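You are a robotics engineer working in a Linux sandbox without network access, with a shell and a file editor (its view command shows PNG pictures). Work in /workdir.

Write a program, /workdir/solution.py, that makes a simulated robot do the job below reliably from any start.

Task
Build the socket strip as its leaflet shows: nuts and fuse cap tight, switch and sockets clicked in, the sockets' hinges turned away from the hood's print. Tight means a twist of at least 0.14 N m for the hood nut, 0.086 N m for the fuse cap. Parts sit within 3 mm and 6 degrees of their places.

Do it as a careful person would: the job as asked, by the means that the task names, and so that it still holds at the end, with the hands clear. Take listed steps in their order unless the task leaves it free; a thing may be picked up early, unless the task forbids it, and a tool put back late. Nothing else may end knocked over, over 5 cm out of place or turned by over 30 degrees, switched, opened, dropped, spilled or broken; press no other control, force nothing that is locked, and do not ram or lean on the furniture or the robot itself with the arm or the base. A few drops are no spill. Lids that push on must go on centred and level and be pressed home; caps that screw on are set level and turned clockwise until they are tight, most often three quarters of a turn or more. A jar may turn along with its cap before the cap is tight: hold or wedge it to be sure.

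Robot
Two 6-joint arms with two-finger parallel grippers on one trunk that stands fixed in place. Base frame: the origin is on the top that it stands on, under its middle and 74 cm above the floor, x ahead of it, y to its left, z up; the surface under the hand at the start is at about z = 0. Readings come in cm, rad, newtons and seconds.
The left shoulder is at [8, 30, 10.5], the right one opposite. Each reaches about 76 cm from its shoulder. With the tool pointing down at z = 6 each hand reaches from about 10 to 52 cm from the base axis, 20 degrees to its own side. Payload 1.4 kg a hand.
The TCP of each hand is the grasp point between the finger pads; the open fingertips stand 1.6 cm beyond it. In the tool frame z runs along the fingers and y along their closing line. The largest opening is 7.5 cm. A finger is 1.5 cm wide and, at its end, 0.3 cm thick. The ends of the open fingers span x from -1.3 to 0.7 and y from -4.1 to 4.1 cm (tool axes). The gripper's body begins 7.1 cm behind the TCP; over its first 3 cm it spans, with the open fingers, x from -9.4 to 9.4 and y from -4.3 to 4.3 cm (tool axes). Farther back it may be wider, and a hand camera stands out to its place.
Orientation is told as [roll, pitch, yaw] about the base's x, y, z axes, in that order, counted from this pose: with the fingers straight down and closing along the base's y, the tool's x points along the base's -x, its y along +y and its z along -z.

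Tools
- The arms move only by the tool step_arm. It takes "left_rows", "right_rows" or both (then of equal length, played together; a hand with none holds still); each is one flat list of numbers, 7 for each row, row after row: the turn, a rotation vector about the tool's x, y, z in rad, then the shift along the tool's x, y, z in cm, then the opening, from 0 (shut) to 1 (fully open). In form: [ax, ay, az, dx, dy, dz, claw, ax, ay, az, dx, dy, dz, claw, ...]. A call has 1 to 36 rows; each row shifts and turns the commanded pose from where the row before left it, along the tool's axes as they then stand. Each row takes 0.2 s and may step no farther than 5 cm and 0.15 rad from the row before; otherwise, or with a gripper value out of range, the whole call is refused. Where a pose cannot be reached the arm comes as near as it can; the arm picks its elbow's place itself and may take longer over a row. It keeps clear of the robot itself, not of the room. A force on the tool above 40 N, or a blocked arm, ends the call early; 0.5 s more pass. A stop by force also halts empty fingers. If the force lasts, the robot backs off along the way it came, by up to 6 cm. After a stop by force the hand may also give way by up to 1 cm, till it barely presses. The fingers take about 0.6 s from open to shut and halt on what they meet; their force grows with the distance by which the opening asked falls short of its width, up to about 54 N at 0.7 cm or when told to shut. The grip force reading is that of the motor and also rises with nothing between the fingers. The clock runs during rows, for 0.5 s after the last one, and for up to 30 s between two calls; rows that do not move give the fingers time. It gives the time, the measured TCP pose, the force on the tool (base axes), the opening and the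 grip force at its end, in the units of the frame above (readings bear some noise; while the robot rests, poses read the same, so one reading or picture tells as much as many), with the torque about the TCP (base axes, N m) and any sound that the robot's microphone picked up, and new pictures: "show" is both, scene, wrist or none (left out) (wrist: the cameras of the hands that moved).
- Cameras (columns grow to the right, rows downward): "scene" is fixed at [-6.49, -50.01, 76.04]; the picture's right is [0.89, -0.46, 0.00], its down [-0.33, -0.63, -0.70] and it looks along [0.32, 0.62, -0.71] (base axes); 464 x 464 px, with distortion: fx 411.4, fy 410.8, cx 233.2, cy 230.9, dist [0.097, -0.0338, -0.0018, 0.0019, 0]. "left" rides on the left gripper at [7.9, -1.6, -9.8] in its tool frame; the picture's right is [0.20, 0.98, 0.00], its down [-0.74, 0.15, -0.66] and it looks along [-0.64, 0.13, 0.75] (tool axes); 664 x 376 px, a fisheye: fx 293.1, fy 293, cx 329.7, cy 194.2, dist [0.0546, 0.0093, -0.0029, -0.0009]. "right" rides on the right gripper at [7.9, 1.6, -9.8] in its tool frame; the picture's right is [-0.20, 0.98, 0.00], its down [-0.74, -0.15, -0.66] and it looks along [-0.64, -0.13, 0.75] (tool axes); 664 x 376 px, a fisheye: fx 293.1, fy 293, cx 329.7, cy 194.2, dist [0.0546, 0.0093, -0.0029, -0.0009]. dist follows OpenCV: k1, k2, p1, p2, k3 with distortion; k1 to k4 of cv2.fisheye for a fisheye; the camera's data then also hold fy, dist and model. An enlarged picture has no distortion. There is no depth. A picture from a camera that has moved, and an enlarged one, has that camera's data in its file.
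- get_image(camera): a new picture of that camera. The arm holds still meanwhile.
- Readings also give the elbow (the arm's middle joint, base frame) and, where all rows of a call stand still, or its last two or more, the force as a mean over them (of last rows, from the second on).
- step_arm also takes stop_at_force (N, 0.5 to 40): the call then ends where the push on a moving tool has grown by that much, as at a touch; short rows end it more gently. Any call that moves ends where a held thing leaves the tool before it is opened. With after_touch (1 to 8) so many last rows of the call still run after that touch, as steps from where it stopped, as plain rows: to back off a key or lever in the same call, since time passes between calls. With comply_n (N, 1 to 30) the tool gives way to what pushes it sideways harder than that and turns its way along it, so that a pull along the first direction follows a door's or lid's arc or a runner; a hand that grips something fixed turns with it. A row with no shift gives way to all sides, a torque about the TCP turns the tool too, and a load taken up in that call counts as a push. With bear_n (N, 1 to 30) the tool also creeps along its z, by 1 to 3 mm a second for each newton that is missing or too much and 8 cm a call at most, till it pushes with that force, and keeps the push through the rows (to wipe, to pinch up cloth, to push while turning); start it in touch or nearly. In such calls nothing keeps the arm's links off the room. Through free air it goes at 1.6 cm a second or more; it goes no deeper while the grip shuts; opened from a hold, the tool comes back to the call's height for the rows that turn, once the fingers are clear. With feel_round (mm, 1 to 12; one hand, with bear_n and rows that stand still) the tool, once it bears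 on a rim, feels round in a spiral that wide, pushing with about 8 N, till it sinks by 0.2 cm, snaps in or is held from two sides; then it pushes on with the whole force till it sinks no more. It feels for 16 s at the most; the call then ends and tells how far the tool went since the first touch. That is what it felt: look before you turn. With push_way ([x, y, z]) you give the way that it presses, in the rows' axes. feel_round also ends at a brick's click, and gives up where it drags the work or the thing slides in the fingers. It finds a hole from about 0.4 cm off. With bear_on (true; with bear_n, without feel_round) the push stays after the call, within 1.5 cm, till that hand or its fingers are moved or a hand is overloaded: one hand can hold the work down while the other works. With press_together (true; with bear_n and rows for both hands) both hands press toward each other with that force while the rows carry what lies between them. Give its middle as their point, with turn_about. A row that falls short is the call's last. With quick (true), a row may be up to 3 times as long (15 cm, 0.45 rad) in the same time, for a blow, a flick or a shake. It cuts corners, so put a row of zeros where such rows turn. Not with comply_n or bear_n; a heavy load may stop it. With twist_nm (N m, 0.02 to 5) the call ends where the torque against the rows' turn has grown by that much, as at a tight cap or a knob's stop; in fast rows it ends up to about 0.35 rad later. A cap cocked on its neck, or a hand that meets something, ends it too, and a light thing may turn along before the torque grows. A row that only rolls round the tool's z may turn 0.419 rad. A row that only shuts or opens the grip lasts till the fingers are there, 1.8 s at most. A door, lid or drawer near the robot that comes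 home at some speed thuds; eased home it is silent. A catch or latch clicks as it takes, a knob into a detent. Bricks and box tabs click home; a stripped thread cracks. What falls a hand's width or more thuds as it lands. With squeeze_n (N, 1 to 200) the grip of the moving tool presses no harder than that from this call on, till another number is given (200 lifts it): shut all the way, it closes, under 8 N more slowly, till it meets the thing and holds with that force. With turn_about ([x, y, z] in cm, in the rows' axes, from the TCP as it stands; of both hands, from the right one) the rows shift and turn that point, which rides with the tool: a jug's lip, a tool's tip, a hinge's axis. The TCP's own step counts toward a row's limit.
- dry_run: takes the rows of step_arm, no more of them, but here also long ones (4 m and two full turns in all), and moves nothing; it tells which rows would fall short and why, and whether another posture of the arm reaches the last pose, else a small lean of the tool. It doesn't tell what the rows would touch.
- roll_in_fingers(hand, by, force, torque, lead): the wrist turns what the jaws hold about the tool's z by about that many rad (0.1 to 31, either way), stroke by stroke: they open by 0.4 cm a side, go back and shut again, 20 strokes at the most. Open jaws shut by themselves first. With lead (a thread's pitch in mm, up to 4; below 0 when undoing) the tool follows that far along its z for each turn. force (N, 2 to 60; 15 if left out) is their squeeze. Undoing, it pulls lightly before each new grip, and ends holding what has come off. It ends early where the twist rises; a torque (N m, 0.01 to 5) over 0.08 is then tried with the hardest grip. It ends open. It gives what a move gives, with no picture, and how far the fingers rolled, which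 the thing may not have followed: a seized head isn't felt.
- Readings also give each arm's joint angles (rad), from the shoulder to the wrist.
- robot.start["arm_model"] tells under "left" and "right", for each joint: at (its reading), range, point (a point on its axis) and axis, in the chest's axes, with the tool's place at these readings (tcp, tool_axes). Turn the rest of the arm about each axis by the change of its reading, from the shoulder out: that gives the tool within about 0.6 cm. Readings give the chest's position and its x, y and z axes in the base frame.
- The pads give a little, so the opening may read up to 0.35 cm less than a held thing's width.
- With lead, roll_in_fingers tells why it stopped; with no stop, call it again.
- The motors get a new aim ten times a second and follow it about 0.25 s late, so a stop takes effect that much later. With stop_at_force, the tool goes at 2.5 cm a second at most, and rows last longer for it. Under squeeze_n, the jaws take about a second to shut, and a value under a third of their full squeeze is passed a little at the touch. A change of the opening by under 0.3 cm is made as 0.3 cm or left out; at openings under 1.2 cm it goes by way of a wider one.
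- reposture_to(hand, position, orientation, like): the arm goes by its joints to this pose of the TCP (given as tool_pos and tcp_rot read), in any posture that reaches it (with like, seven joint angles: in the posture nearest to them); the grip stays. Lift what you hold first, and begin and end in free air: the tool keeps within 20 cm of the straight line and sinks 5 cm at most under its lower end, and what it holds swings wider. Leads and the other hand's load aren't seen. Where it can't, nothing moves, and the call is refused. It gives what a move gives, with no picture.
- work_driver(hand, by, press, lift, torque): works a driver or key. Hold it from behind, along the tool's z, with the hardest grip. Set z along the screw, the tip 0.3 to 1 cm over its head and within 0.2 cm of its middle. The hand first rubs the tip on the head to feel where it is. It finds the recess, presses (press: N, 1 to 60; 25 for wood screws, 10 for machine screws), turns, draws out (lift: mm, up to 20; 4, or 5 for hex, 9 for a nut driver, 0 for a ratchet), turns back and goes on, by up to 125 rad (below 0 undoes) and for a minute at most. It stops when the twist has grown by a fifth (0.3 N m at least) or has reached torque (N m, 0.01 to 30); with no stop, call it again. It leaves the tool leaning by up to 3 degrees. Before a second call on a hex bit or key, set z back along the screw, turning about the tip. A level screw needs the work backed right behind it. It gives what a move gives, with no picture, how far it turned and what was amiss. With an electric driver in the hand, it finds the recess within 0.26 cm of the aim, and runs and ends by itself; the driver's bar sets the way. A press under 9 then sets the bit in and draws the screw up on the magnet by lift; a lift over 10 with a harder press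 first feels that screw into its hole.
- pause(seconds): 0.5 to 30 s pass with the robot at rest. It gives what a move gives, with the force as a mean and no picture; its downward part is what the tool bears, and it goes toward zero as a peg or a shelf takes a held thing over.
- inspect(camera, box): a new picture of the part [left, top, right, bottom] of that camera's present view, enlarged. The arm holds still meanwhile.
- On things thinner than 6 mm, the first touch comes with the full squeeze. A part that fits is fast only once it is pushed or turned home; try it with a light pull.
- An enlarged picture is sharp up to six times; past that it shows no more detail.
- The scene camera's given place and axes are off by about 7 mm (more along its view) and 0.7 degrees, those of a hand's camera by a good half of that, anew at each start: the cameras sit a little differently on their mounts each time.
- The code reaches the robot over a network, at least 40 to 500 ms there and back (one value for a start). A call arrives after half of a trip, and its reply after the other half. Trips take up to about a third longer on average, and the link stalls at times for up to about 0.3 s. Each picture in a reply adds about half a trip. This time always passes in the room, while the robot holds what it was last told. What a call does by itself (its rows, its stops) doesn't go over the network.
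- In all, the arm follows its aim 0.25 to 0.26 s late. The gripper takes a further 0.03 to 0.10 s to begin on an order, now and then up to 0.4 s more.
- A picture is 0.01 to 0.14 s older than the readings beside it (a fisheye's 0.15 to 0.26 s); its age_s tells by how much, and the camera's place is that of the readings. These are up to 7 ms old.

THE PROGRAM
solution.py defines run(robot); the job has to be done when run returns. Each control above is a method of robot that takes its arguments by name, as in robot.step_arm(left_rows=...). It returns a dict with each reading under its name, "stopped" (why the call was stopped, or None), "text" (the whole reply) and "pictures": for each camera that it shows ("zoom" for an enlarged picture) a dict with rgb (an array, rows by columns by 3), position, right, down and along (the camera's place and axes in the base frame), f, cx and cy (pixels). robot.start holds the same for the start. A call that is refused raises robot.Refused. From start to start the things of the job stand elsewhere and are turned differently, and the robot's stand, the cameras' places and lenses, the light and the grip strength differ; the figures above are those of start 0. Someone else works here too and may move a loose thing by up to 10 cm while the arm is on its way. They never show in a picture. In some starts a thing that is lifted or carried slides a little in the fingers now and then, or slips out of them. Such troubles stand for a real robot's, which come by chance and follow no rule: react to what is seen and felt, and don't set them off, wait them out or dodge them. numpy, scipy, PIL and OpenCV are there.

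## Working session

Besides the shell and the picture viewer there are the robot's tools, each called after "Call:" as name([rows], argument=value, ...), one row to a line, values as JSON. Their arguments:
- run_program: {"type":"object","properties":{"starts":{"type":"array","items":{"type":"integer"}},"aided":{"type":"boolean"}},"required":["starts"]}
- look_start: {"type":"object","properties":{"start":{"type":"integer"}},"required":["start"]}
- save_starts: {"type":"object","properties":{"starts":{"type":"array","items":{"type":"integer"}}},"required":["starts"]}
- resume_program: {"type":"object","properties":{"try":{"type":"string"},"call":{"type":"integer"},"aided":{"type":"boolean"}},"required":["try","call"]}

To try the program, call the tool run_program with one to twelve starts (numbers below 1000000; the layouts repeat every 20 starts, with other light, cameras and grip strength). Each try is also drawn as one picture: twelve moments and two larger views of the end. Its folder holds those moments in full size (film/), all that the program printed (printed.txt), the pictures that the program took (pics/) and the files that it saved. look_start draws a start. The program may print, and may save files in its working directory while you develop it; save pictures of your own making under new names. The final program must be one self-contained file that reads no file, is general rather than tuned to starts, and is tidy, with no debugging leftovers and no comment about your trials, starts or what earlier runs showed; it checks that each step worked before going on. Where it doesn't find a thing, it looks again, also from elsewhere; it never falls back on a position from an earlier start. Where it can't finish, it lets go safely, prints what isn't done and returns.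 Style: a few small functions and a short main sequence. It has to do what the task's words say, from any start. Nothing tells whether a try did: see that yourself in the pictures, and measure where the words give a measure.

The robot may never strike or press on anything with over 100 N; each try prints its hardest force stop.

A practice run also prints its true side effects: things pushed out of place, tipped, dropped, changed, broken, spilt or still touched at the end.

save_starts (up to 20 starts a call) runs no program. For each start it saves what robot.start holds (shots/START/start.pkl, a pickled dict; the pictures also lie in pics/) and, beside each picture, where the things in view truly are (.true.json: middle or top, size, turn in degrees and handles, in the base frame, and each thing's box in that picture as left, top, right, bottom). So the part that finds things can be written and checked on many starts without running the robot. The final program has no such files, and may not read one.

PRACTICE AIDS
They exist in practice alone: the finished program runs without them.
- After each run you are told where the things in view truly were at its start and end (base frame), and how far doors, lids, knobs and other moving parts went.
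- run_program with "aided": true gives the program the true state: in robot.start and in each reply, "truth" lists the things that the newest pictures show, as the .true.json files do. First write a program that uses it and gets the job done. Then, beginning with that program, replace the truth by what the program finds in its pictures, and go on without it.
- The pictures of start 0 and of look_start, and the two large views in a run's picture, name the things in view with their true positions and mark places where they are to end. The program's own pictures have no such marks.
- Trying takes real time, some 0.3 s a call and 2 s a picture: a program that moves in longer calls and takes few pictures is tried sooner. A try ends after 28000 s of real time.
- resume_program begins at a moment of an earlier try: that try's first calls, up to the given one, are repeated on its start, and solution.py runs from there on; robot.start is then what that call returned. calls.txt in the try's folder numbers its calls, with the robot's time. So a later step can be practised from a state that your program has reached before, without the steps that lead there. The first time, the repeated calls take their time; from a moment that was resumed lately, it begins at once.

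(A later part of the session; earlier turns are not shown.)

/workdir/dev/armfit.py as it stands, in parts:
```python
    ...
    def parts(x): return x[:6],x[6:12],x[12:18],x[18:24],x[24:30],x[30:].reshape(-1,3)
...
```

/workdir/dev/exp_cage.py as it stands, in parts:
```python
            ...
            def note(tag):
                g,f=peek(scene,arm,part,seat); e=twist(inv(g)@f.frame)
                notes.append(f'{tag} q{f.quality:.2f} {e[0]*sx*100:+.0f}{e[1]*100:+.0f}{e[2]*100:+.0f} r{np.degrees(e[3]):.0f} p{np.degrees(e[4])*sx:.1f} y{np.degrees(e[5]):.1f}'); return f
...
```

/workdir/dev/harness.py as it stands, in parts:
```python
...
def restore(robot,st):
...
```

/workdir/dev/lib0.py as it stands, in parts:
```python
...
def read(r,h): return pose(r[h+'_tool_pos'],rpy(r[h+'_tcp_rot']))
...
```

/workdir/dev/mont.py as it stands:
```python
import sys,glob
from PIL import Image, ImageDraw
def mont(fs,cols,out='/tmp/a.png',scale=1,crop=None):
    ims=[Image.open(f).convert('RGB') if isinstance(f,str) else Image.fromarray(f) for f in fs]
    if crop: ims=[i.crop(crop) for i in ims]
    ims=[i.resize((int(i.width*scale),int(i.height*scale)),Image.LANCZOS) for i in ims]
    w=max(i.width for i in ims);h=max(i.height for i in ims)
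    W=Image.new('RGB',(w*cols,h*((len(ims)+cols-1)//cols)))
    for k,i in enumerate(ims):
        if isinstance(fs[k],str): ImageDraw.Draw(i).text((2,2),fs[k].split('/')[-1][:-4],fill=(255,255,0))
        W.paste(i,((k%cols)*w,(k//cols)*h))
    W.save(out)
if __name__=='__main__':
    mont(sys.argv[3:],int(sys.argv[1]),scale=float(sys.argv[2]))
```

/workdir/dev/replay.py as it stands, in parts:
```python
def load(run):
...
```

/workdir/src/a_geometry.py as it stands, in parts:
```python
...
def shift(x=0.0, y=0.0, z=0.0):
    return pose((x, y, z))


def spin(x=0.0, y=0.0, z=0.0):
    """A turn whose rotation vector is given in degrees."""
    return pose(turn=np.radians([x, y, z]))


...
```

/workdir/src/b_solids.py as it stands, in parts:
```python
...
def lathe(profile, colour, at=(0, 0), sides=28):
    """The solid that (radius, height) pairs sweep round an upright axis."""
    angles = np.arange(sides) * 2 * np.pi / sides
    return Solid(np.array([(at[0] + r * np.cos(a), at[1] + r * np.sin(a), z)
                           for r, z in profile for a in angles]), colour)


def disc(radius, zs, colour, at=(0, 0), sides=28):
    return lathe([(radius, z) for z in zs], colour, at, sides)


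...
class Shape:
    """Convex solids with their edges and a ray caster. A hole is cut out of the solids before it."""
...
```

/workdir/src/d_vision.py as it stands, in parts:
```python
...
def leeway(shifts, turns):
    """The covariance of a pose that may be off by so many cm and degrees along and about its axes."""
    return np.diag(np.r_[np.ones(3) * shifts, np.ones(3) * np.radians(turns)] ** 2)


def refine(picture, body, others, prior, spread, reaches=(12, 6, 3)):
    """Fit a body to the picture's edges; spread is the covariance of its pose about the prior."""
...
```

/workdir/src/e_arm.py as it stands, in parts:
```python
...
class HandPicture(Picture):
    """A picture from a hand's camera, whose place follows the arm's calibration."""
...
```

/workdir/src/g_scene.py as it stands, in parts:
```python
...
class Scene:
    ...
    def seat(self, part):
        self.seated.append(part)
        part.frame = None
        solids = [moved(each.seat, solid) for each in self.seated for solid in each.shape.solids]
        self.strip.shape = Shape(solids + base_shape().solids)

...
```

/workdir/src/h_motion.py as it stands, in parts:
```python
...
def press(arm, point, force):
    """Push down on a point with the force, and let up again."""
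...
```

```bash
cd /workdir && for s in 15 3 14; do echo == $s; sed 's/stopped by.*twist[^\[]*/TW /' runs/030_start$s/res.txt | grep -v "grip off" | cut -c1-230; done
```

```text
== 15
[18] pick hood left cost 1.2 yaw 0 tilt 0 to [31. 21.]
  [26] sight (-10 -802 +619|-0.2 +0.4 +0.0) base [ 0.1 -0.1] w 5.97
+0-4:110/-1 +4-12:66/1 +0-10:65/6 +0-6:66/4 +7-17:8/1   inserted True (+8 -16 +2|-0.0 -0.1 +0.2) [] T[31.0, 21.4, 2.2] z[0.3, 4.1] yaw-78 tilt0 B[30.9, 21.4]-78
[38] pick nut left cost 1.2 yaw 0 tilt 0 to [34.  7.]
  [46] sight (-22 +19 +250|+0.6 +0.1 -1.0) base [-0.1  0.1] w 1.99
-1-4:149/4 -5-0:129/-0 -3+4:62/-1   inserted True (+11 +8 +47|-0.3 +0.1 -0.2) [] T[33.8, 7.6, 5.3] z[4.7, 5.9] yaw71 tilt1 B[30.9, 21.4]-78
  [50] sight (+15 +4 +54|-0.5 +0.3 +0.0) base [ 0. -0.] w 1.99
    T[33.8, 7.6, 5.3] z[4.7, 5.9] yaw71 tilt1 B[30.9, 21.4]-78
  [53] seating (+13 +3 +53|-0.1 -3.3 -0.1) base [0. 0.] tool (+5 +3 +104
       T[33.8, 7.7, 5.2] z[4.6, 5.8] yaw71 tilt0 B[30.9, 21.4]-78
   4N down3 tw0.1 w2.09 hand 217/220 part 0 0.06 [4.2, -2.8, 4.0]  [] z0.39 T[33.8, 7.9, 5.1] z[4.5, 5.7] yaw-141 tilt0 B[31.0, 21.6]-78
   4N down3 tw0.1 w2.07 hand 217/220 part 0 0.07 [1.7, -0.7, 3.2]  [] z0.40 T[33.8, 8.2, 5.1] z[4.5, 5.7] yaw3 tilt0 B[31.0, 21.9]-78
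   4N down3 tw0.1 w2.07 hand 217/220 part 0 0.03 [0.5, 0.0, 1.4]  [] z0.34 T[33.7, 8.3, 5.0] z[4.4, 5.6] yaw147 tilt0 B[31.0, 22.0]-79
   10N down12 tw0.06 w2.13 hand 34/36 part 0 0.07 [0.3, 2.1, 8.5]  [] z0.32 T[33.8, 8.3, 5.0] z[4.4, 5.6] yaw124 tilt0 B[31.0, 22.0]-79
   15N down12 tw0.1 w2.07 hand 34/36 part 0 0.04 [0.4, 0.0, 11.2]  [] z0.32 T[33.7, 8.2, 5.0] z[4.4, 5.6] yaw92 tilt0 B[31.0, 21.9]-79
   20N down12 tw0.15 w2.05 hand 34/36 part 0 0.1 [1.4, -0.3, 11.5]  [] z0.33 T[33.7, 8.1, 5.0] z[4.4, 5.6] yaw58 tilt0 B[31.0, 21.9]-79
   25N down12 tw0.2 w2.05 hand 34/36 part 0 0.07 [0.3, 1.1, 10.8]  [] z0.32 T[33.7, 8.0, 5.0] z[4.4, 5.6] yaw23 tilt0 B[31.0, 21.8]-79
   30N down12 tw0.25 w2.05 hand 34/36 part 0 0.06 [-0.4, 2.4, 10.8]  [] z0.36 T[33.7, 7.9, 5.0] z[4.4, 5.6] yaw-11 tilt0 B[31.0, 21.7]-79
   40N down12 tw0.35 w2.05 hand 34/36 part 0 0.07 [0.3, -0.5, 11.4]  [] z0.34 T[33.6, 7.8, 5.0] z[4.4, 5.6] yaw-45 tilt0 B[31.0, 21.6]-79
   50N down12 tw0.5 w2.05 hand 34/36 part 0 0.09 [-2.4, 1.7, 10.1]  [] z0.32 T[33.6, 7.8, 5.0] z[4.4, 5.6] yaw-79 tilt0 B[31.0, 21.5]-79
   54N down12 tw0.8 w2.05 hand 34/36 part 0 0.08 [1.0, 0.1, 10.8]  [] z0.30 T[33.6, 7.7, 5.0] z[4.4, 5.6] yaw-114 tilt0 B[31.0, 21.4]-79
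  [151] seating (+0 -4 +40|-0.1 +2.5 +0.7) base [-0.1  0. ] tool (+14 +28 +238
    T[33.6, 7.7, 5.0] z[4.4, 5.6] yaw-114 tilt0 B[31.0, 21.4]-79
{'reposture_to': 3, 'step_arm': 614, 'inspect': 50, 'get_image': 4, 'dry_run': 2} cpu 14
== 3
[18] pick hood left cost 1.1 yaw 0 tilt 0 to [33. 19.]
  [28] sight (-26 -813 +591|-0.9 +0.8 +0.2) base [ 0.  -0.2] w 5.98
+4+0:196/4 -0-8:196/5 +2-3:193/6 +8-7:129/1 +5-7:69/-1 +9-1:60/6 +9+6:34/2 +21+7:29/5 +0+9:2/3   inserted True (+1 +10 +2|-0.2 +0.1 -0.0) [] T[33.1, 19.2, 2.2] z[0.3, 4.1] yaw-86 tilt0 B[33.1, 19.2]-86
[44] pick fuse left cost 1.0 yaw 30 tilt 0 to [33. 28.]
  [53] sight (-5 -10 +377|-0.0 +0.6 +0.1) base [-0.1  0.1] w 0.52
+1-5:242/0 -5-1:178/2   inserted True (-6 -3 +182|+0.4 +0.0 +0.1) [] T[32.5, 28.6, 5.4] z[3.8, 7.0] yaw64 tilt1 B[33.1, 19.2]-86
  [59] seating (+5 +6 +45|+1.5 -2.0 +0.0) base [-0.  0.] tool (-4 +7 +550
    T[32.5, 28.6, 4.0] z[2.4, 5.6] yaw67 tilt0 B[33.1, 19.2]-86
[61] pick cap left cost 1.5 yaw 30 tilt 0 to [33. 29.]
  [69] sight (-14 +14 +191|+0.9 -0.3 -0.6) base [-0.   0.1] w 1.84
-2-7:117/7 -3-3:95/5 +1+8:96/4 +6-9:100/6 +0+12:96/5 -13-4:94/6 +7-14:100/6   [78] sight (-11 +10 +192|+0.2 +0.2 +0.0) base [ 0.  -0.1] w 1.84
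-6-7:120/5 +8-3:99/7 -4+10:96/6 +7-12:98/7 +3+8:96/4 -10-3:96/5 +14-3:74/5   [87] sight (-14 -12 +85|-0.4 +1.3 +0.4) base [-0.2  0.3] w 1.84
-16+3:20/0   inserted True (-23 -2 +76|+0.6 -0.5 +0.2) [] T[32.3, 28.8, 5.7] z[4.9, 6.5] yaw60 tilt0 B[32.9, 19.4]-87
  [89] sight (-13 -13 +87|-0.0 -0.4 -0.2) base [-0.1 -0.1] w 1.84
    T[32.3, 28.8, 5.7] z[4.9, 6.5] yaw60 tilt0 B[32.9, 19.4]-87
  [92] seating (-8 -12 +90|+2.1 -3.9 -0.3) base [-0. -0.] tool (-2 -5 +97
       T[32.3, 28.8, 5.6] z[4.8, 6.4] yaw60 tilt0 B[32.8, 19.4]-87
   7N down3 tw0.1 w1.96 hand 217/220 part 0 0.05 [2.5, -0.4, 1.6]  [] z0.85 T[32.4, 29.0, 5.5] z[4.7, 6.3] yaw-149 tilt0 B[32.9, 19.6]-87
   7N down3 tw0.1 w1.94 hand 217/220 part 0 0.02 [1.3, 1.3, 0.1]  [] z0.82 T[32.2, 29.1, 5.4] z[4.6, 6.2] yaw2 tilt0 B[32.8, 19.7]-87
   7N down3 tw0.1 w1.87 hand 217/220 part 0 -0.04 [-1.0, 1.3, -0.1]  [] z0.72 T[32.1, 29.1, 5.3] z[4.5, 6.1] yaw146 tilt0 B[32.7, 19.7]-87
   10N down12 tw0.06 w1.93 hand 34/36 part 0 0.06 [3.8, -0.7, 9.1]  [] z0.68 T[32.1, 29.0, 5.3] z[4.5, 6.1] yaw119 tilt0 B[32.7, 19.6]-87
   15N down12 tw0.1 w1.89 hand 34/36 part 0 0.07 [-2.0, 1.0, 9.3]  [] z0.69 T[32.2, 28.9, 5.3] z[4.5, 6.1] yaw92 tilt0 B[32.7, 19.5]-87
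   20N down12 tw0.15 w1.85 hand 34/36 part 0 0.02 [0.2, 0.3, 9.1]  [] z0.71 T[32.2, 28.8, 5.2] z[4.4, 6.0] yaw57 tilt0 B[32.7, 19.4]-87
   25N down12 tw0.2 w1.87 hand 34/36 part 0 0.04 [3.3, 0.5, 11.1]  [] z0.69 T[32.2, 28.7, 5.2] z[4.4, 6.0] yaw23 tilt0 B[32.8, 19.3]-87
   30N down12 tw0.25 w1.87 hand 34/36 part 0 0.05 [0.2, 0.5, 10.1]  [] z0.66 T[32.3, 28.6, 5.2] z[4.4, 6.0] yaw-11 tilt0 B[32.8, 19.3]-87
   40N down12 tw0.35 w1.89 hand 34/36 part 0 0.06 [0.5, 0.2, 10.1]  [] z0.64 T[32.3, 28.6, 5.2] z[4.4, 6.0] yaw-45 tilt0 B[32.8, 19.2]-87
   50N down12 tw0.5 w1.87 hand 34/36 part 0 0.09 [0.2, 0.3, 11.1]  [] z0.66 T[32.3, 28.5, 5.2] z[4.4, 6.0] yaw-79 tilt0 B[32.8, 19.1]-87
   54N down12 tw0.8 w1.87 hand 34/36 part 0 0.05 [-1.0, 2.0, 9.7]  [] z0.61 T[32.3, 28.4, 5.2] z[4.4, 6.0] yaw-113 tilt0 B[32.8, 19.0]-87
  [185] seating (-3 +23 +67|-2.5 -0.6 +2.3) base [-0.   0.1] tool (-2 +19 +322
    T[32.3, 28.4, 5.2] z[4.4, 6.0] yaw-113 tilt0 B[32.8, 19.0]-87
{'reposture_to': 3, 'step_arm': 797, 'inspect': 60, 'get_image': 6, 'dry_run': 2} cpu 16
== 14
[18] pick hood left cost 1.9 yaw 0 tilt 0 to [33. 12.]
  [27] sight (-42 -814 +575|-0.3 +1.1 -0.0) base [-0.  -0.2] w 5.97
+13+1:194/4 +18+4:193/6 +9+1:193/5 +14-3:193/6 +37+18:193/6 +18+17:194/5 +42-0:195/3   [38] sight (-3 -818 +578|-0.9 +2.0 -0.4) base [0. 0.] w 5.97
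+8+7:194/6 +8+3:192/5 +10+16:193/6 -0-9:114/0 +4-13:62/0 +17-16:51/5 +4-13:0/-0   inserted True (+4 -13 -0|-0.0 -0.4 -0.1) [] T[32.5, 12.2, 2.2] z[0.3, 4.2] yaw-88 tilt1 B[32.5, 12.2]-88
[52] pick switch left cost 0.9 yaw 0 tilt 0 to [32. 18.]
  [60] sight (+26 -12 +241|-0.2 -0.5 +0.0) base [-0.   0.1] w 3.2
-1-11:98/1   [63] sight (+8 +2 +98|+0.2 +0.4 +0.4) base [-0.1  0.1] w 3.2
+9+4:43/-1   inserted True (+9 +5 +43|-0.1 -0.0 +0.0) [] T[32.2, 18.5, 4.3] z[2.9, 5.6] yaw-88 tilt1 B[32.4, 12.4]-88
  [68] seating (+7 +2 +5|+0.3 +0.3 -0.3) base [-0.  0.] tool (-9 -3 +366
    T[32.2, 18.6, 3.9] z[2.5, 5.2] yaw-88 tilt0 B[32.4, 12.4]-88
  press 10 [] (-12 -2 -30|-0.1 -0.1 +0.1)
  [76] seating (+7 +3 +5|+0.6 +0.5 -0.0) base [ 0.  -0.1] tool (-3 -13 +319
    T[32.2, 18.6, 3.9] z[2.5, 5.2] yaw-88 tilt0 B[32.4, 12.4]-88
  [81] seating (+10 -1 +12|+0.5 -0.2 -0.4) base [-0.1  0. ] tool (+1 -3 +191
  pull w 3.22 3.22 T[32.1, 18.6, 4.0] z[2.7, 5.4] yaw-88 tilt0 B[32.4, 12.4]-88
  [85] seating (+9 +0 +3|+0.9 +0.2 -0.4) base [ 0. -0.] tool (-7 -17 +263
    T[32.1, 18.6, 3.9] z[2.5, 5.2] yaw-88 tilt0 B[32.4, 12.4]-88
  press 22 [] (-3 +5 -41|-0.4 -0.3 -0.1)
  [95] seating (+6 -2 +3|+0.2 -0.1 -0.2) base [-0.9 -0. ] tool (+8 +126 +335
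    T[30.8, 18.6, 3.9] z[2.5, 5.2] yaw-85 tilt0 B[31.4, 12.4]-85
  [100] seating (+13 -1 +29|+0.0 -0.3 -1.1) base [-0.2 -0. ] tool (-12 -1 +205
  pull w 3.25 3.25 T[30.7, 18.6, 4.2] z[2.8, 5.5] yaw-87 tilt1 B[31.2, 12.3]-86
  [104] seating (+13 +1 +3|+0.6 +0.3 +0.2) base [ 0. -0.] tool (-11 -17 +252
    T[30.7, 18.5, 3.9] z[2.5, 5.2] yaw-86 tilt0 B[31.2, 12.3]-86
  press 36 [] (-11 -2 -30|-0.4 +0.2 +0.1)
  [113] seating (+3 -1 +1|+0.3 +0.0 +0.2) base [-0.7 -0. ] tool (+5 +82 +319
    T[29.7, 18.5, 3.8] z[2.4, 5.1] yaw-84 tilt0 B[30.4, 12.4]-84
  [117] seating (+6 +3 -1|+0.8 -0.4 +0.3) base [-0.  0.] tool (-5 +1 +179
  pull w 3.29 3.28 T[29.8, 18.5, 4.0] z[2.6, 5.4] yaw-84 tilt1 B[30.4, 12.4]-84
  [121] seating (+10 +2 -7|+0.1 -0.1 +0.3) base [-0.  0.] tool (-10 -6 +254
    T[29.8, 18.5, 3.8] z[2.4, 5.1] yaw-84 tilt0 B[30.3, 12.4]-84
[124] pick socket right cost 0.6 yaw 270 tilt 0 to [17. -8.]
[137] pick socket left cost 1.6 yaw 90 tilt 0 to [30. 14.]
  [145] sight (+10 -23 +285|-1.3 -0.1 -0.4) base [0.  0.1] w 4.63
+3+1:156/-0 +2+4:91/1 +0+2:29/0   inserted True (+1 +1 +18|+0.2 +0.1 +0.1) [] T[30.3, 13.8, 3.8] z[1.9, 5.6] yaw-84 tilt0 B[30.3, 12.4]-84
  [149] sight (-3 +2 +21|+0.2 -0.2 +0.1) base [ 0. -0.] w 4.62
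    T[30.3, 13.8, 3.8] z[1.9, 5.6] yaw-84 tilt0 B[30.3, 12.4]-84
  [152] sight (+0 +6 +11|+0.2 -0.2 +0.1) base [-0. -0.] w 4.62
  press 6 [] T[30.3, 13.8, 3.7] z[1.8, 5.5] yaw-84 tilt0 B[30.3, 12.4]-84
  [154] sight (-5 +1 +43|-0.0 +0.0 +0.2) base [-0.  0.] w 4.62
  pull [-3.5, 2.2, -2.3] T[30.3, 13.8, 4.1] z[2.2, 5.9] yaw-84 tilt0 B[30.3, 12.4]-84
  [158] sight (-3 +3 +7|+0.3 +0.2 +0.3) base [ 0.1 -0. ] w 4.62
  press 12 [] T[30.3, 13.8, 3.7] z[1.8, 5.5] yaw-84 tilt0 B[30.3, 12.4]-84
  [160] sight (-4 +2 +41|+0.2 +0.4 +0.5) base [-0.1  0. ] w 4.62
  pull [-1.9, 1.7, -2.3] T[30.3, 13.8, 4.0] z[2.1, 5.9] yaw-84 tilt0 B[30.3, 12.4]-84
  [164] sight (+0 +6 -5|+0.6 -0.1 +0.4) base [ 0.  -0.1] w 4.63
  press 20 [] T[30.3, 13.8, 3.6] z[1.7, 5.4] yaw-84 tilt0 B[30.3, 12.4]-84
  [166] sight (+1 +5 -4|+0.2 -0.1 +0.5) base [-0.1  0.1] w 4.63
  pull [-2.4, 1.2, -3.4] T[30.3, 13.8, 3.7] z[1.8, 5.5] yaw-84 tilt0 B[30.3, 12.4]-84
  [171] sight (+1 +4 -3|+0.3 -0.3 +0.4) base [ 0.1 -0.1] w 4.62
  press 30 [] T[30.3, 13.7, 3.6] z[1.7, 5.4] yaw-84 tilt0 B[30.3, 12.4]-84
  [173] sight (+1 +9 -7|+0.7 -0.1 +0.5) base [-0.1  0. ] w 4.62
  pull [-0.5, -0.2, -2.3] T[30.3, 13.8, 3.9] z[2.0, 5.7] yaw-84 tilt0 B[30.4, 12.4]-84
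  [178] seating (+2 +4 -3|+0.5 -0.3 +0.4) base [ 0.1 -0. ] tool (+4 -21 +402
    T[30.3, 13.7, 3.6] z[1.7, 5.4] yaw-84 tilt0 B[30.4, 12.4]-84
[181] pick socket right cost 0.7 yaw 90 tilt 0 to [ 17. -10.]
[195] pick socket left cost 1.7 yaw 90 tilt 0 to [31.  8.]
FAIL the fingers missed the socket
[204] pick socket right cost 0.9 yaw 270 tilt 0 to [ 37. -16.]
[218] pick socket right cost 0.7 yaw 270 tilt 0 to [ 27. -12.]
[232] pick socket left cost 5.1 yaw 90 tilt 0 to [31.  3.]
  [241] sight (-1 -18 +319|+0.2 +0.5 -0.7) base [0.  0.1] w 4.31
-1-2:151/1 +7+10:133/3 -3+5:136/4 -6-4:134/1 +10+10:137/4 -12+6:135/3 +5+1:134/3 +4+9:133/4 +0-14:135/4 +16+16:134/3 -14+8:134/3 +1-22:80/0 +6-15:29/0   inserted True (+6 -14 +17|+0.1 +0.0 -0.2) [] T[31.4, 2.6, 3.9] z[2.0, 5.7] ya
  [255] sight (+2 -4 +34|-0.3 -0.2 +0.2) base [-0.1 -0. ] w 4.31
    T[31.4, 2.6, 3.9] z[2.0, 5.7] yaw-84 tilt0 B[30.4, 12.4]-84
  [258] sight (-2 +1 +15|-0.3 -0.0 +0.1) base [-0.1 -0. ] w 4.31
  press 6 [] T[31.4, 2.6, 3.7] z[1.8, 5.5] yaw-84 tilt0 B[30.4, 12.4]-84
  [261] sight (-2 +0 +15|-0.3 -0.0 +0.1) base [0. 0.] w 4.31
  press 12 [] T[31.4, 2.6, 3.7] z[1.8, 5.5] yaw-84 tilt0 B[30.4, 12.4]-84
  [264] sight (-2 -0 +14|-0.4 -0.1 +0.1) base [-0.   0.1] w 4.31
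  press 20 [] T[31.4, 2.6, 3.7] z[1.8, 5.5] yaw-84 tilt0 B[30.4, 12.4]-84
  [267] sight (+1 -2 +3|-0.1 -0.2 +0.1) base [ 0. -0.] w 4.31
  press 30 [] T[31.4, 2.6, 3.6] z[1.7, 5.4] yaw-84 tilt0 B[30.4, 12.4]-84
  [271] seating (+0 +0 +2|+0.0 -0.0 +0.2) base [-0.  0.] tool (-13 -6 +383
    T[31.4, 2.6, 3.6] z[1.7, 5.4] yaw-84 tilt0 B[30.4, 12.3]-84
{'reposture_to': 3, 'step_arm': 845, 'inspect': 92, 'get_image': 10, 'dry_run': 4} cpu 34
```

```bash
cd /workdir
cat > /tmp/t.py <<'E'
exec(open('/workdir/dev/prod.py').read())
D=pickle.load(open('/workdir/runs/030_start14/log.pkl','rb'))
for n,name,k,r in D['log']:
    if 85<=n<=95 or 105<=n<=113 or 196<=n<=203:
        T={t['name']:t for t in r.get('truth',[])}; b=T.get('strip base',{}); s=T.get('rocker switch',{})
        print(n,name[:4],r.get('left_tool_pos'),r.get('left_tcp_rot'),r.get('left_ft_force'),r.get('left_gripper_width'),b.get('centre'),b.get('yaw'),b.get('tilt'),s.get('centre'))
E
python3 /tmp/t.py; python3 dev/mont.py 3 .8 runs/030_start14/fit0{085,095,197,135,143,145}.jpg 2>&1 | tail -1; ls runs/030_start14/fit01[39]*; grep -n "fit" runs/030_start14/trace.txt | sed -n '/\[18[0-9]\]/,/\[20[4-9]\]/p'
```

```text
85 insp None None None None [32.4, 12.4, 2.9] -88.0 0 [32.1, 18.6, 3.9]
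86 step [32.44, 19.12, 6.83] [-0.051, 0.037, -1.58] [-0.2, 0.3, -0.9] 0.0 [31.4, 12.4, 2.9] -85.0 0 [30.8, 18.6, 3.9]
87 step [32.35, 19.15, 7.17] [-0.061, 0.033, -1.58] [0.2, -0.2, -1.2] 0.0 [31.4, 12.4, 2.9] -85.0 0 [30.8, 18.6, 3.9]
88 step [32.36, 19.2, 7.27] [-0.058, 0.032, -1.578] [0.5, -0.6, -1.2] 0.0 [31.4, 12.4, 2.9] -85.0 0 [30.8, 18.6, 3.9]
89 step [32.33, 19.09, 7.52] [-0.056, 0.026, -1.578] [0.3, 0.2, -1.2] 0.0 [31.4, 12.4, 2.9] -85.0 0 [30.8, 18.6, 3.9]
90 step [32.45, 19.12, 6.73] [-0.046, 0.024, -1.576] [1.5, -0.8, 4.3] 0.0 [31.4, 12.4, 2.9] -85.0 0 [30.8, 18.6, 3.9]
91 step [32.36, 18.99, 6.59] [-0.053, 0.022, -1.578] [0.6, -0.8, 20.9] 0.0 [31.4, 12.4, 2.9] -85.0 0 [30.8, 18.6, 3.9]
92 step [32.45, 19.09, 6.78] [-0.047, 0.023, -1.576] [2.8, -1.2, 1.0] 0.0 [31.4, 12.4, 2.9] -85.0 0 [30.8, 18.6, 3.9]
93 step [32.36, 19.12, 7.28] [-0.053, 0.028, -1.578] [-0.4, -0.4, -0.9] 0.0 [31.4, 12.4, 2.9] -85.0 0 [30.8, 18.6, 3.9]
94 step [32.37, 19.12, 7.28] [-0.053, 0.028, -1.578] [1.3, -0.6, 1.0] 4.39 [31.4, 12.4, 2.9] -85.0 0 [30.8, 18.6, 3.9]
95 insp None None None None [31.4, 12.4, 2.9] -85.0 0 [30.8, 18.6, 3.9]
105 step [31.29, 19.18, 6.81] [-0.047, 0.044, -1.574] [0.1, -0.1, 0.0] 0.0 [30.4, 12.4, 2.9] -84.0 0 [29.7, 18.5, 3.9]
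106 step [30.94, 19.2, 7.11] [-0.061, 0.037, -1.573] [-1.0, 1.1, -0.4] 0.0 [30.4, 12.4, 2.9] -84.0 0 [29.7, 18.5, 3.9]
107 step [31.01, 19.11, 7.3] [-0.059, 0.031, -1.573] [0.3, -0.2, -1.4] 0.0 [30.4, 12.4, 2.9] -84.0 0 [29.7, 18.5, 3.9]
108 step [31.13, 19.0, 6.67] [-0.047, 0.03, -1.575] [4.3, -3.1, 7.8] 0.0 [30.4, 12.4, 2.9] -84.0 0 [29.7, 18.5, 3.9]
109 step [30.72, 19.0, 6.16] [-0.073, 0.035, -1.576] [-0.1, -0.9, 32.5] 0.0 [30.4, 12.4, 2.9] -84.0 0 [29.7, 18.5, 3.8]
110 step [31.03, 19.02, 6.66] [-0.049, 0.033, -1.574] [0.1, -0.5, 3.5] 0.0 [30.4, 12.4, 2.9] -84.0 0 [29.7, 18.5, 3.8]
111 step [30.9, 19.11, 7.13] [-0.056, 0.038, -1.574] [-0.2, -0.5, -1.2] 0.0 [30.4, 12.4, 2.9] -84.0 0 [29.7, 18.5, 3.8]
112 step [30.89, 19.12, 7.14] [-0.056, 0.038, -1.574] [-1.5, 1.1, -1.2] 4.46 [30.4, 12.4, 2.9] -84.0 0 [29.7, 18.5, 3.8]
113 insp None None None None [30.4, 12.4, 2.9] -84.0 0 [29.7, 18.5, 3.8]
196 step [18.01, -8.1, 6.21] [0.068, -0.005, 0.496] [0.4, 0.1, 2.5] 5.72 [30.4, 12.4, 2.9] -84.0 0 [29.8, 18.5, 3.8]
197 insp None None None None [30.4, 12.4, 2.9] -84.0 0 [29.8, 18.5, 3.8]
198 step [17.82, -8.35, 4.78] [0.066, -0.005, 0.494] [1.0, 0.4, 2.1] 5.72 [30.4, 12.4, 2.9] -84.0 0 [29.8, 18.5, 3.8]
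199 step [17.84, -8.39, 4.26] [0.059, -0.004, 0.496] [-0.8, 2.4, -0.6] 5.72 [30.4, 12.4, 2.9] -84.0 0 [29.8, 18.5, 3.8]
200 step [17.84, -8.29, 4.39] [0.065, -0.003, 0.497] [-0.3, 1.0, -0.1] 5.72 [30.4, 12.4, 2.9] -84.0 0 [29.8, 18.5, 3.8]
201 step [17.83, -8.31, 4.4] [0.063, -0.002, 0.498] [-0.5, -1.2, 0.3] 4.88 [30.4, 12.4, 2.9] -84.0 0 [29.8, 18.5, 3.8]
202 get_ None None None None [30.4, 12.4, 2.9] -84.0 0 None
203 step [26.41, 34.37, 20.29] [0.023, -0.455, 0.203] [2.5, -1.2, 2.0] 4.88 [30.4, 12.4, 2.9] -84.0 0 None
FileNotFoundError: [Errno 2] No such file or directory: 'runs/030_start14/fit0135.jpg'
runs/030_start14/fit0130.jpg
runs/030_start14/fit0139.jpg
runs/030_start14/fit0197.jpg
220:[183]   fit socket q=0.68 n=666 d=[-0.04 -0.19 -0.02] [ 0.5 -0.  -0.5]
225:[188]   fit socket q=0.59 n=560 d=[0.01 0.11 0.07] [ 0.1 -0.1 -0.3]
233:[197]   fit socket q=0.69 n=689 d=[ 0.21 -0.32  0.46] [-0.7 -0.8 -0. ]
241:[206]   fit socket q=0.67 n=645 d=[ 0.2  -0.2   0.12] [ 0.1  0.7 -1.1]
```

```bash
cd /workdir && cat > /tmp/t.py <<'E'
exec(open('/workdir/dev/prod.py').read())
D=pickle.load(open('/workdir/runs/030_start3/log.pkl','rb'))
for n,name,k,r in D['log']:
    if 69<=n<=100:
        T={t['name']:t for t in r.get('truth',[])}; b=T.get('strip base',{}); s=T.get('fuse cap',{}); f=T.get('cartridge fuse',{})
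        print(n,name[:4],r.get('left_tool_pos'),r.get('left_ft_force'),b.get('centre'),'cap',s.get('centre'),s.get('foot_top_z'),s.get('tilt'),s.get('yaw'),'fuse',f.get('centre'),f.get('foot_top_z'))
E
python3 /tmp/t.py; python3 dev/mont.py 4 .75 runs/030_start3/fit0{046,053,059,063,069,089,092,185}.jpg 2>&1 | tail -1; ls runs/030_start3/fit00[4-6]*
```

```text
69 insp None None [33.1, 19.2, 2.9] cap [32.3, 28.8, 6.4] [5.6, 7.3] 3 62.0 fuse [32.5, 28.6, 4.0] [2.4, 5.6]
70 step [32.48, 28.78, 6.68] [1.0, 0.4, 7.1] [33.1, 19.2, 2.9] cap [32.5, 28.8, 5.8] [4.9, 6.7] 4 63.0 fuse [32.5, 28.6, 4.0] [2.4, 5.6]
71 step [32.48, 28.67, 6.7] [-2.1, 1.2, 4.9] [33.1, 19.2, 2.9] cap [32.5, 28.8, 5.8] [4.9, 6.7] 4 62.0 fuse [32.5, 28.6, 4.0] [2.4, 5.6]
72 step [32.39, 28.74, 6.71] [-3.4, -0.7, 4.4] [33.1, 19.2, 2.9] cap [32.4, 28.9, 5.8] [4.9, 6.7] 4 63.0 fuse [32.5, 28.6, 4.0] [2.4, 5.6]
73 step [32.57, 28.72, 6.75] [1.3, 1.2, 5.8] [33.1, 19.2, 2.9] cap [32.6, 28.8, 5.8] [4.9, 6.7] 4 62.0 fuse [32.5, 28.6, 4.0] [2.4, 5.6]
74 step [32.36, 28.76, 6.71] [-0.6, 1.1, 5.2] [33.1, 19.2, 2.9] cap [32.4, 28.9, 5.8] [4.9, 6.7] 4 62.0 fuse [32.5, 28.5, 4.0] [2.4, 5.6]
75 step [32.44, 28.57, 6.69] [-0.7, 0.8, 5.6] [33.1, 19.2, 2.9] cap [32.5, 28.7, 5.8] [4.9, 6.7] 4 62.0 fuse [32.5, 28.5, 4.0] [2.4, 5.6]
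76 step [32.62, 28.71, 6.75] [1.8, 0.3, 5.5] [33.1, 19.2, 2.9] cap [32.6, 28.8, 5.8] [4.9, 6.7] 4 62.0 fuse [32.5, 28.5, 4.0] [2.4, 5.6]
77 step [32.33, 28.71, 7.41] [-0.3, 0.1, 2.3] [33.1, 19.2, 2.9] cap [32.4, 28.8, 6.5] [5.6, 7.4] 4 62.0 fuse [32.5, 28.5, 4.0] [2.4, 5.6]
78 insp None None [33.1, 19.2, 2.9] cap [32.4, 28.8, 6.5] [5.6, 7.3] 4 62.0 fuse [32.5, 28.5, 4.0] [2.4, 5.6]
79 step [32.49, 28.68, 6.67] [-1.7, -0.6, 5.4] [33.1, 19.2, 2.9] cap [32.5, 28.7, 5.8] [4.8, 6.7] 5 62.0 fuse [32.5, 28.5, 4.0] [2.4, 5.6]
80 step [32.55, 28.68, 6.74] [1.2, 1.7, 6.6] [33.1, 19.1, 2.9] cap [32.6, 28.8, 5.8] [4.9, 6.7] 4 63.0 fuse [32.5, 28.5, 4.0] [2.4, 5.6]
81 step [32.38, 28.63, 6.71] [-0.4, 2.1, 5.9] [33.1, 19.1, 2.9] cap [32.4, 28.8, 5.8] [4.9, 6.7] 4 62.0 fuse [32.5, 28.5, 4.0] [2.4, 5.6]
82 step [32.63, 28.63, 6.72] [0.8, 1.8, 6.6] [33.1, 19.1, 2.9] cap [32.6, 28.8, 5.8] [4.9, 6.7] 4 62.0 fuse [32.5, 28.5, 4.0] [2.4, 5.6]
83 step [32.43, 28.68, 6.7] [-2.1, 0.2, 3.5] [33.1, 19.1, 2.9] cap [32.4, 28.8, 5.8] [4.9, 6.7] 4 62.0 fuse [32.5, 28.5, 4.0] [2.4, 5.6]
84 step [32.46, 28.52, 6.7] [0.9, 0.4, 5.0] [33.1, 19.1, 2.9] cap [32.5, 28.6, 5.8] [4.9, 6.7] 4 62.0 fuse [32.6, 28.5, 4.0] [2.4, 5.6]
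85 step [32.6, 28.73, 6.49] [0.9, 0.1, 4.6] [33.1, 19.4, 2.9] cap [32.6, 28.8, 5.5] [4.7, 6.4] 0 61.0 fuse [32.6, 28.8, 4.0] [2.4, 5.6]
86 step [32.46, 28.71, 7.31] [0.7, 0.7, 1.0] [33.0, 19.5, 3.4] cap [32.5, 28.8, 6.3] [5.5, 7.2] 2 60.0 fuse [32.5, 28.9, 4.8] [3.2, 6.4]
87 insp None None [33.0, 19.5, 3.4] cap [32.5, 28.8, 6.3] [5.5, 7.2] 2 60.0 fuse [32.5, 28.9, 4.8] [3.2, 6.4]
88 step [32.31, 28.76, 6.66] [1.1, 0.4, 0.0] [32.9, 19.4, 3.0] cap [32.3, 28.8, 5.7] [4.9, 6.5] 0 60.0 fuse [32.3, 28.9, 4.1] [2.5, 5.7]
89 insp None None [32.9, 19.4, 3.0] cap [32.3, 28.8, 5.7] [4.9, 6.5] 0 60.0 fuse [32.3, 28.9, 4.1] [2.5, 5.7]
90 step [32.3, 28.73, 6.67] [0.3, -0.2, -0.6] [32.9, 19.4, 3.0] cap [32.3, 28.8, 5.7] [4.9, 6.5] 0 60.0 fuse [32.3, 28.9, 4.1] [2.5, 5.7]
91 step [32.29, 28.75, 6.66] [0.6, 0.5, -0.5] [32.8, 19.4, 2.9] cap [32.3, 28.8, 5.6] [4.8, 6.4] 0 60.0 fuse [32.3, 28.9, 4.0] [2.4, 5.6]
92 insp None None [32.8, 19.4, 2.9] cap [32.3, 28.8, 5.6] [4.8, 6.4] 0 60.0 fuse [32.3, 28.9, 4.0] [2.4, 5.6]
93 step [32.58, 28.74, 7.18] [0.7, 0.7, -0.3] [32.8, 19.4, 2.9] cap [32.3, 28.8, 5.6] [4.8, 6.4] 0 60.0 fuse [32.3, 28.9, 4.0] [2.4, 5.6]
94 step [32.3, 28.76, 7.1] [0.3, 0.6, 0.4] [32.8, 19.4, 2.9] cap [32.3, 28.8, 5.6] [4.8, 6.4] 0 60.0 fuse [32.3, 28.9, 4.0] [2.4, 5.6]
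95 step [32.19, 28.75, 7.12] [0.6, 0.4, 0.2] [32.8, 19.4, 2.9] cap [32.3, 28.8, 5.6] [4.8, 6.4] 0 60.0 fuse [32.3, 28.9, 4.0] [2.4, 5.6]
96 step [32.19, 28.72, 7.12] [1.7, 0.5, -0.3] [32.8, 19.4, 2.9] cap [32.3, 28.8, 5.6] [4.8, 6.4] 0 60.0 fuse [32.3, 28.9, 4.0] [2.4, 5.6]
97 step [32.41, 28.84, 6.82] [2.5, -0.4, 1.6] [32.9, 19.6, 2.9] cap [32.4, 29.0, 5.5] [4.7, 6.3] 0 -149.0 fuse [32.4, 29.1, 4.0] [2.4, 5.6]
98 step [32.43, 28.9, 6.81] [0.6, 0.0, 0.9] [32.9, 19.6, 2.9] cap [32.4, 29.0, 5.5] [4.7, 6.3] 0 -149.0 fuse [32.4, 29.1, 4.0] [2.4, 5.6]
99 step [32.43, 28.91, 6.81] [1.0, 0.0, 0.0] [32.9, 19.6, 2.9] cap [32.4, 29.0, 5.5] [4.7, 6.3] 0 -149.0 fuse [32.4, 29.1, 4.0] [2.4, 5.6]
100 insp None None [32.9, 19.6, 2.9] cap [32.4, 29.0, 5.5] [4.7, 6.3] 0 -149.0 fuse [32.4, 29.1, 4.0] [2.4, 5.6]
runs/030_start3/fit0046.jpg
runs/030_start3/fit0051.jpg
runs/030_start3/fit0053.jpg
runs/030_start3/fit0059.jpg
runs/030_start3/fit0063.jpg
runs/030_start3/fit0067.jpg
runs/030_start3/fit0069.jpg
```

View /tmp/a.png

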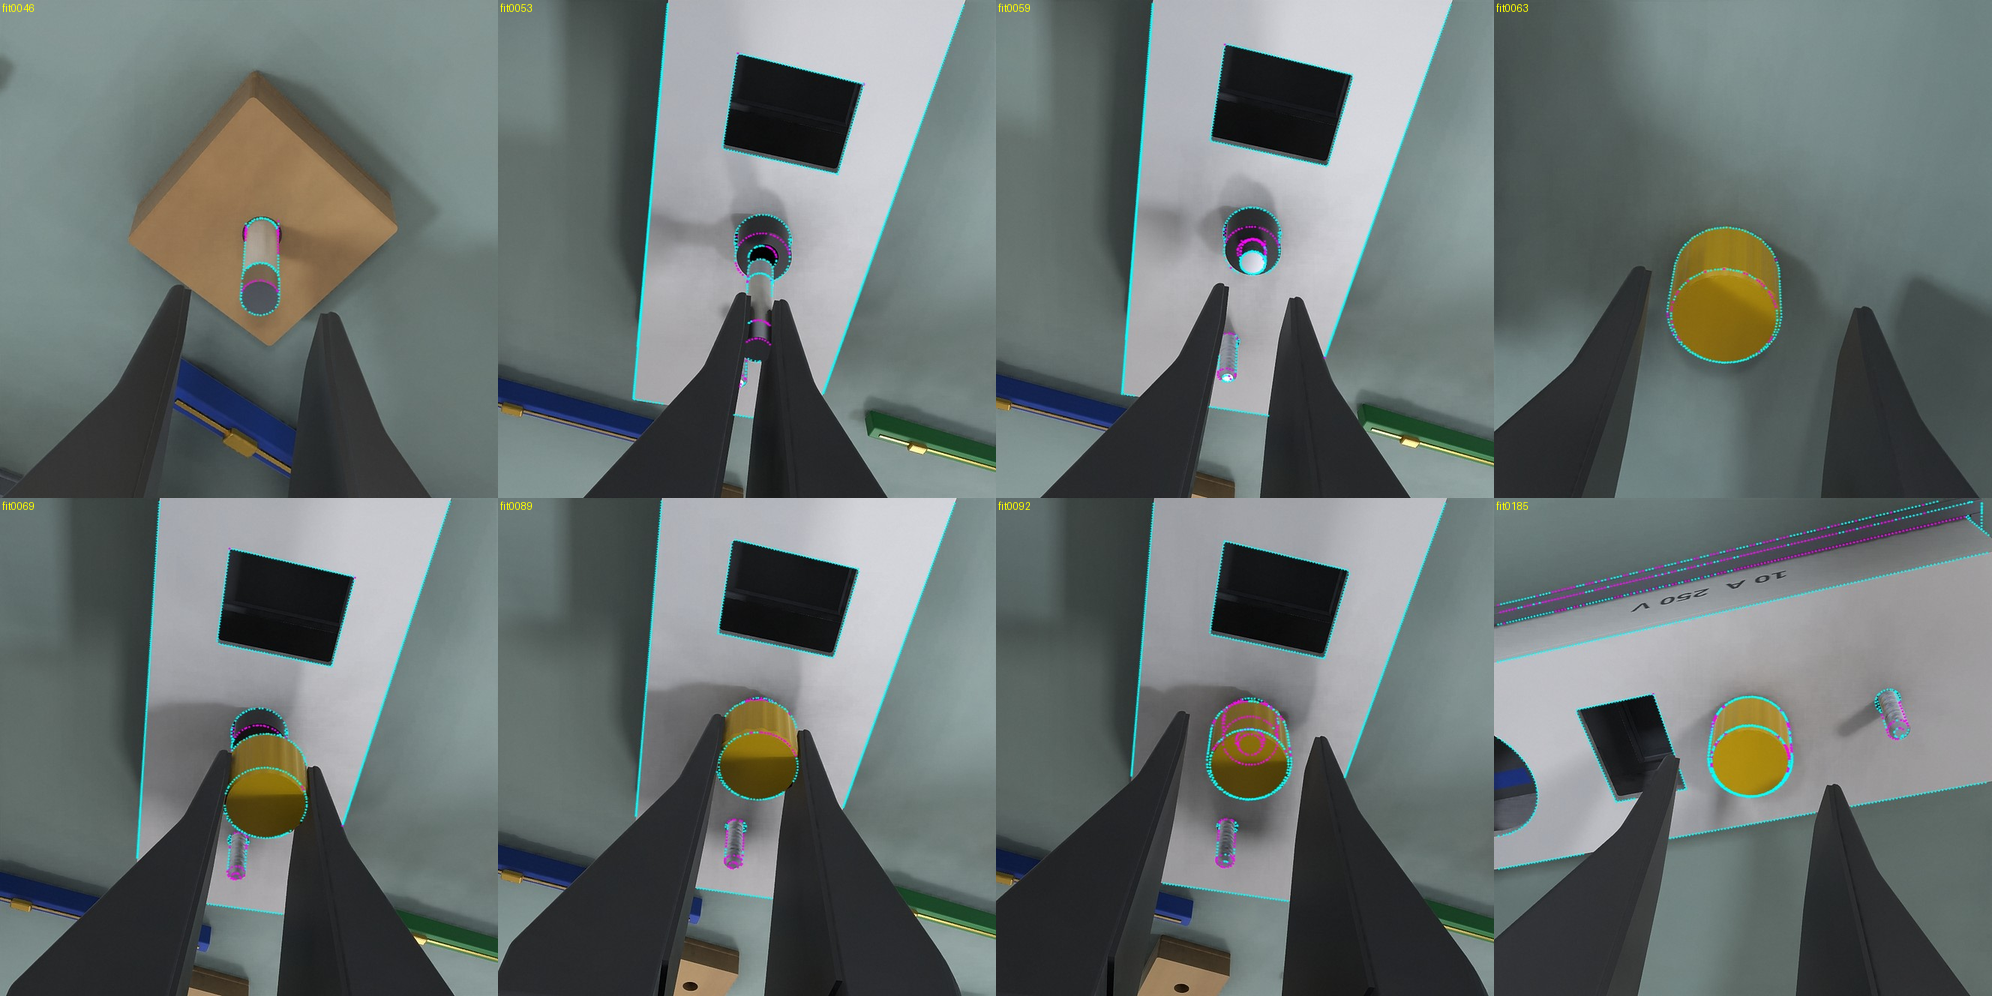

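```bash
cd /workdir
cat > /tmp/t.py <<'E'
exec(open('/workdir/dev/prod.py').read()); exec(open('/workdir/dev/harness.py').read())
D=pickle.load(open('/workdir/runs/030_start3/log.pkl','rb'))
for n,name,k,r in D['log']:
    if 62<=n<=69:
        T={t['name']:t for t in r.get('truth',[])}; s=T.get('fuse cap',{})
        print(n,name[:4],r.get('left_tool_pos'),r.get('left_gripper_width'),'cap',s.get('centre'),s.get('foot_top_z'),s.get('tilt'),s.get('yaw'))
def pictures(run,state,lo,hi):
    D=pickle.load(open(f'/workdir/runs/{run}/log.pkl','rb'))
    class R: start=None
    scene=restore(R,pickle.load(open(f'/workdir/runs/{run}/state{state}.pkl','rb'))); arms={a.hand:a for a in scene.arms}
    for n,name,k,r in D['log']:
        if 'left_tool_pos' in r:
            for a in scene.arms: a.note(r)
        if name=='inspect' and lo<=n<=hi: yield scene,n,HandPicture(arms[k['camera']],r['pictures']['zoom']),r['truth']
def study(run,state,lo,hi,idx,name,make,grid):
    rows=[]
    for scene,n,p,T in pictures(run,state,lo,hi):
        part=scene.kit[idx]
        for a in scene.arms: a.load=None
        part.frame=None
        b=[t for t in T if t['name']=='strip base'][0]; t=min([t for t in T if t['name']==name],key=lambda t:-t['centre'][2])
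        body=Body(scene.strip.shape,shift(*b['centre'][:2])@spin(z=b['yaw'])); g=body.frame@part.seat
        other=Body(part.shape,g@shift(z=t['foot_top_z'][0]-g[2,3]))
        fr=refine(p,body,[p.fingers,other],body.frame,leeway(.25,1),(20,12,6,3)); g=fr.frame@part.seat; z0=t['foot_top_z'][0]-part.seat[2,3]
        row=[]
        for par in grid:
            sh=make(*par); f=refine(p,Body(sh,g@shift(z=z0)),[p.fingers,Body(scene.strip.shape,fr.frame)],g@shift(z=z0),leeway(.5,.3),(12,6,3,3)); row.append([*(inv(g)@f.frame)[:3,3]-[0,0,z0],f.quality])
        rows.append(row)
    rows=np.array(rows)
    for par,m,s in zip(grid,rows.mean(0),rows.std(0)): print(name,par,m,s)
study('030_start3',91,92,185,9,'fuse cap',lambda r,h,c:Shape([lathe([(r-c,0),(r,c),(r,h-c),(r-c,h)],YELLOW)]),[(.97,1.6,.08),(.97,1.6,.02),(.99,1.6,.04),(.99,1.65,.04),(1.,1.6,.04),(1.,1.6,.1),(.97,1.7,.04)])
study('029_start15',70,71,227,6,'hood nut',lambda r,h,c:Shape([lathe([(r-c,0),(r,2*c),(r,h-2*c),(r-c,h)],BLACK),disc(0.28,(h-.01,h+.002),SHADE,sides=16)]),[(1.07,1.15,.08),(1.07,1.2,.08),(1.09,1.2,.08),(1.09,1.15,.08),(1.07,1.2,.04),(1.1,1.2,.1)])
E
ls runs/030_start3/state* runs/029_start15/state*; python3 /tmp/t.py
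```

```text
runs/029_start15/state16.pkl
runs/029_start15/state187.pkl
runs/029_start15/state227.pkl
runs/029_start15/state237.pkl
runs/029_start15/state24.pkl
runs/029_start15/state254.pkl
runs/029_start15/state285.pkl
runs/029_start15/state36.pkl
runs/029_start15/state61.pkl
runs/029_start15/state70.pkl
runs/030_start3/state114.pkl
runs/030_start3/state16.pkl
runs/030_start3/state26.pkl
runs/030_start3/state42.pkl
runs/030_start3/state51.pkl
runs/030_start3/state59.pkl
runs/030_start3/state67.pkl
runs/030_start3/state91.pkl
62 step [10.75, 0.2, 4.25] 3.31 cap [10.0, -0.8, 0.8] [0.0, 1.6] 0 -109.0
63 insp None None cap [10.0, -0.8, 0.8] [0.0, 1.6] 0 -109.0
64 step [10.62, -0.49, 2.55] 3.31 cap [10.0, -0.8, 0.8] [0.0, 1.6] 0 -109.0
65 step [10.63, -0.47, 2.38] 1.85 cap [10.1, -0.8, 0.8] [0.0, 1.6] 0 -110.0
66 step [10.78, -0.52, 9.79] 1.85 cap [10.2, -1.1, 8.2] [7.4, 9.0] 0 -109.0
67 insp None None cap [10.2, -1.1, 8.2] [7.4, 9.0] 0 -109.0
68 step [32.27, 28.76, 7.45] 1.84 cap [32.3, 28.8, 6.4] [5.6, 7.3] 3 62.0
69 insp None None cap [32.3, 28.8, 6.4] [5.6, 7.3] 3 62.0
fuse cap (0.97, 1.6, 0.08) [-0.008  0.096  0.16   0.66 ] [0.063 0.075 0.034 0.013]
fuse cap (0.97, 1.6, 0.02) [-0.007  0.029 -0.003  0.69 ] [0.032 0.042 0.03  0.016]
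fuse cap (0.99, 1.6, 0.04) [-0.005 -0.041 -0.161  0.692] [0.052 0.024 0.03  0.021]
fuse cap (0.99, 1.65, 0.04) [-0.006 -0.073 -0.252  0.694] [0.069 0.035 0.031 0.021]
fuse cap (1.0, 1.6, 0.04) [-0.004 -0.084 -0.253  0.694] [0.083 0.046 0.03  0.02 ]
fuse cap (1.0, 1.6, 0.1) [ 0.002 -0.063 -0.136  0.597] [0.053 0.053 0.04  0.013]
fuse cap (0.97, 1.7, 0.04) [-0.006 -0.013 -0.153  0.675] [0.031 0.024 0.033 0.02 ]
hood nut (1.07, 1.15, 0.08) [-0.19  -0.172  0.124  0.376] [0.088 0.124 0.191 0.167]
hood nut (1.07, 1.2, 0.08) [-0.19  -0.161  0.129  0.382] [0.088 0.123 0.147 0.145]
hood nut (1.09, 1.2, 0.08) [-0.242 -0.242 -0.024  0.405] [0.097 0.14  0.151 0.143]
hood nut (1.09, 1.15, 0.08) [-0.234 -0.256 -0.012  0.378] [0.1   0.121 0.147 0.161]
hood nut (1.07, 1.2, 0.04) [-0.221 -0.139  0.112  0.459] [0.082 0.115 0.131 0.097]
hood nut (1.1, 1.2, 0.1) [-0.233 -0.254 -0.019  0.369] [0.094 0.134 0.217 0.15 ]
```

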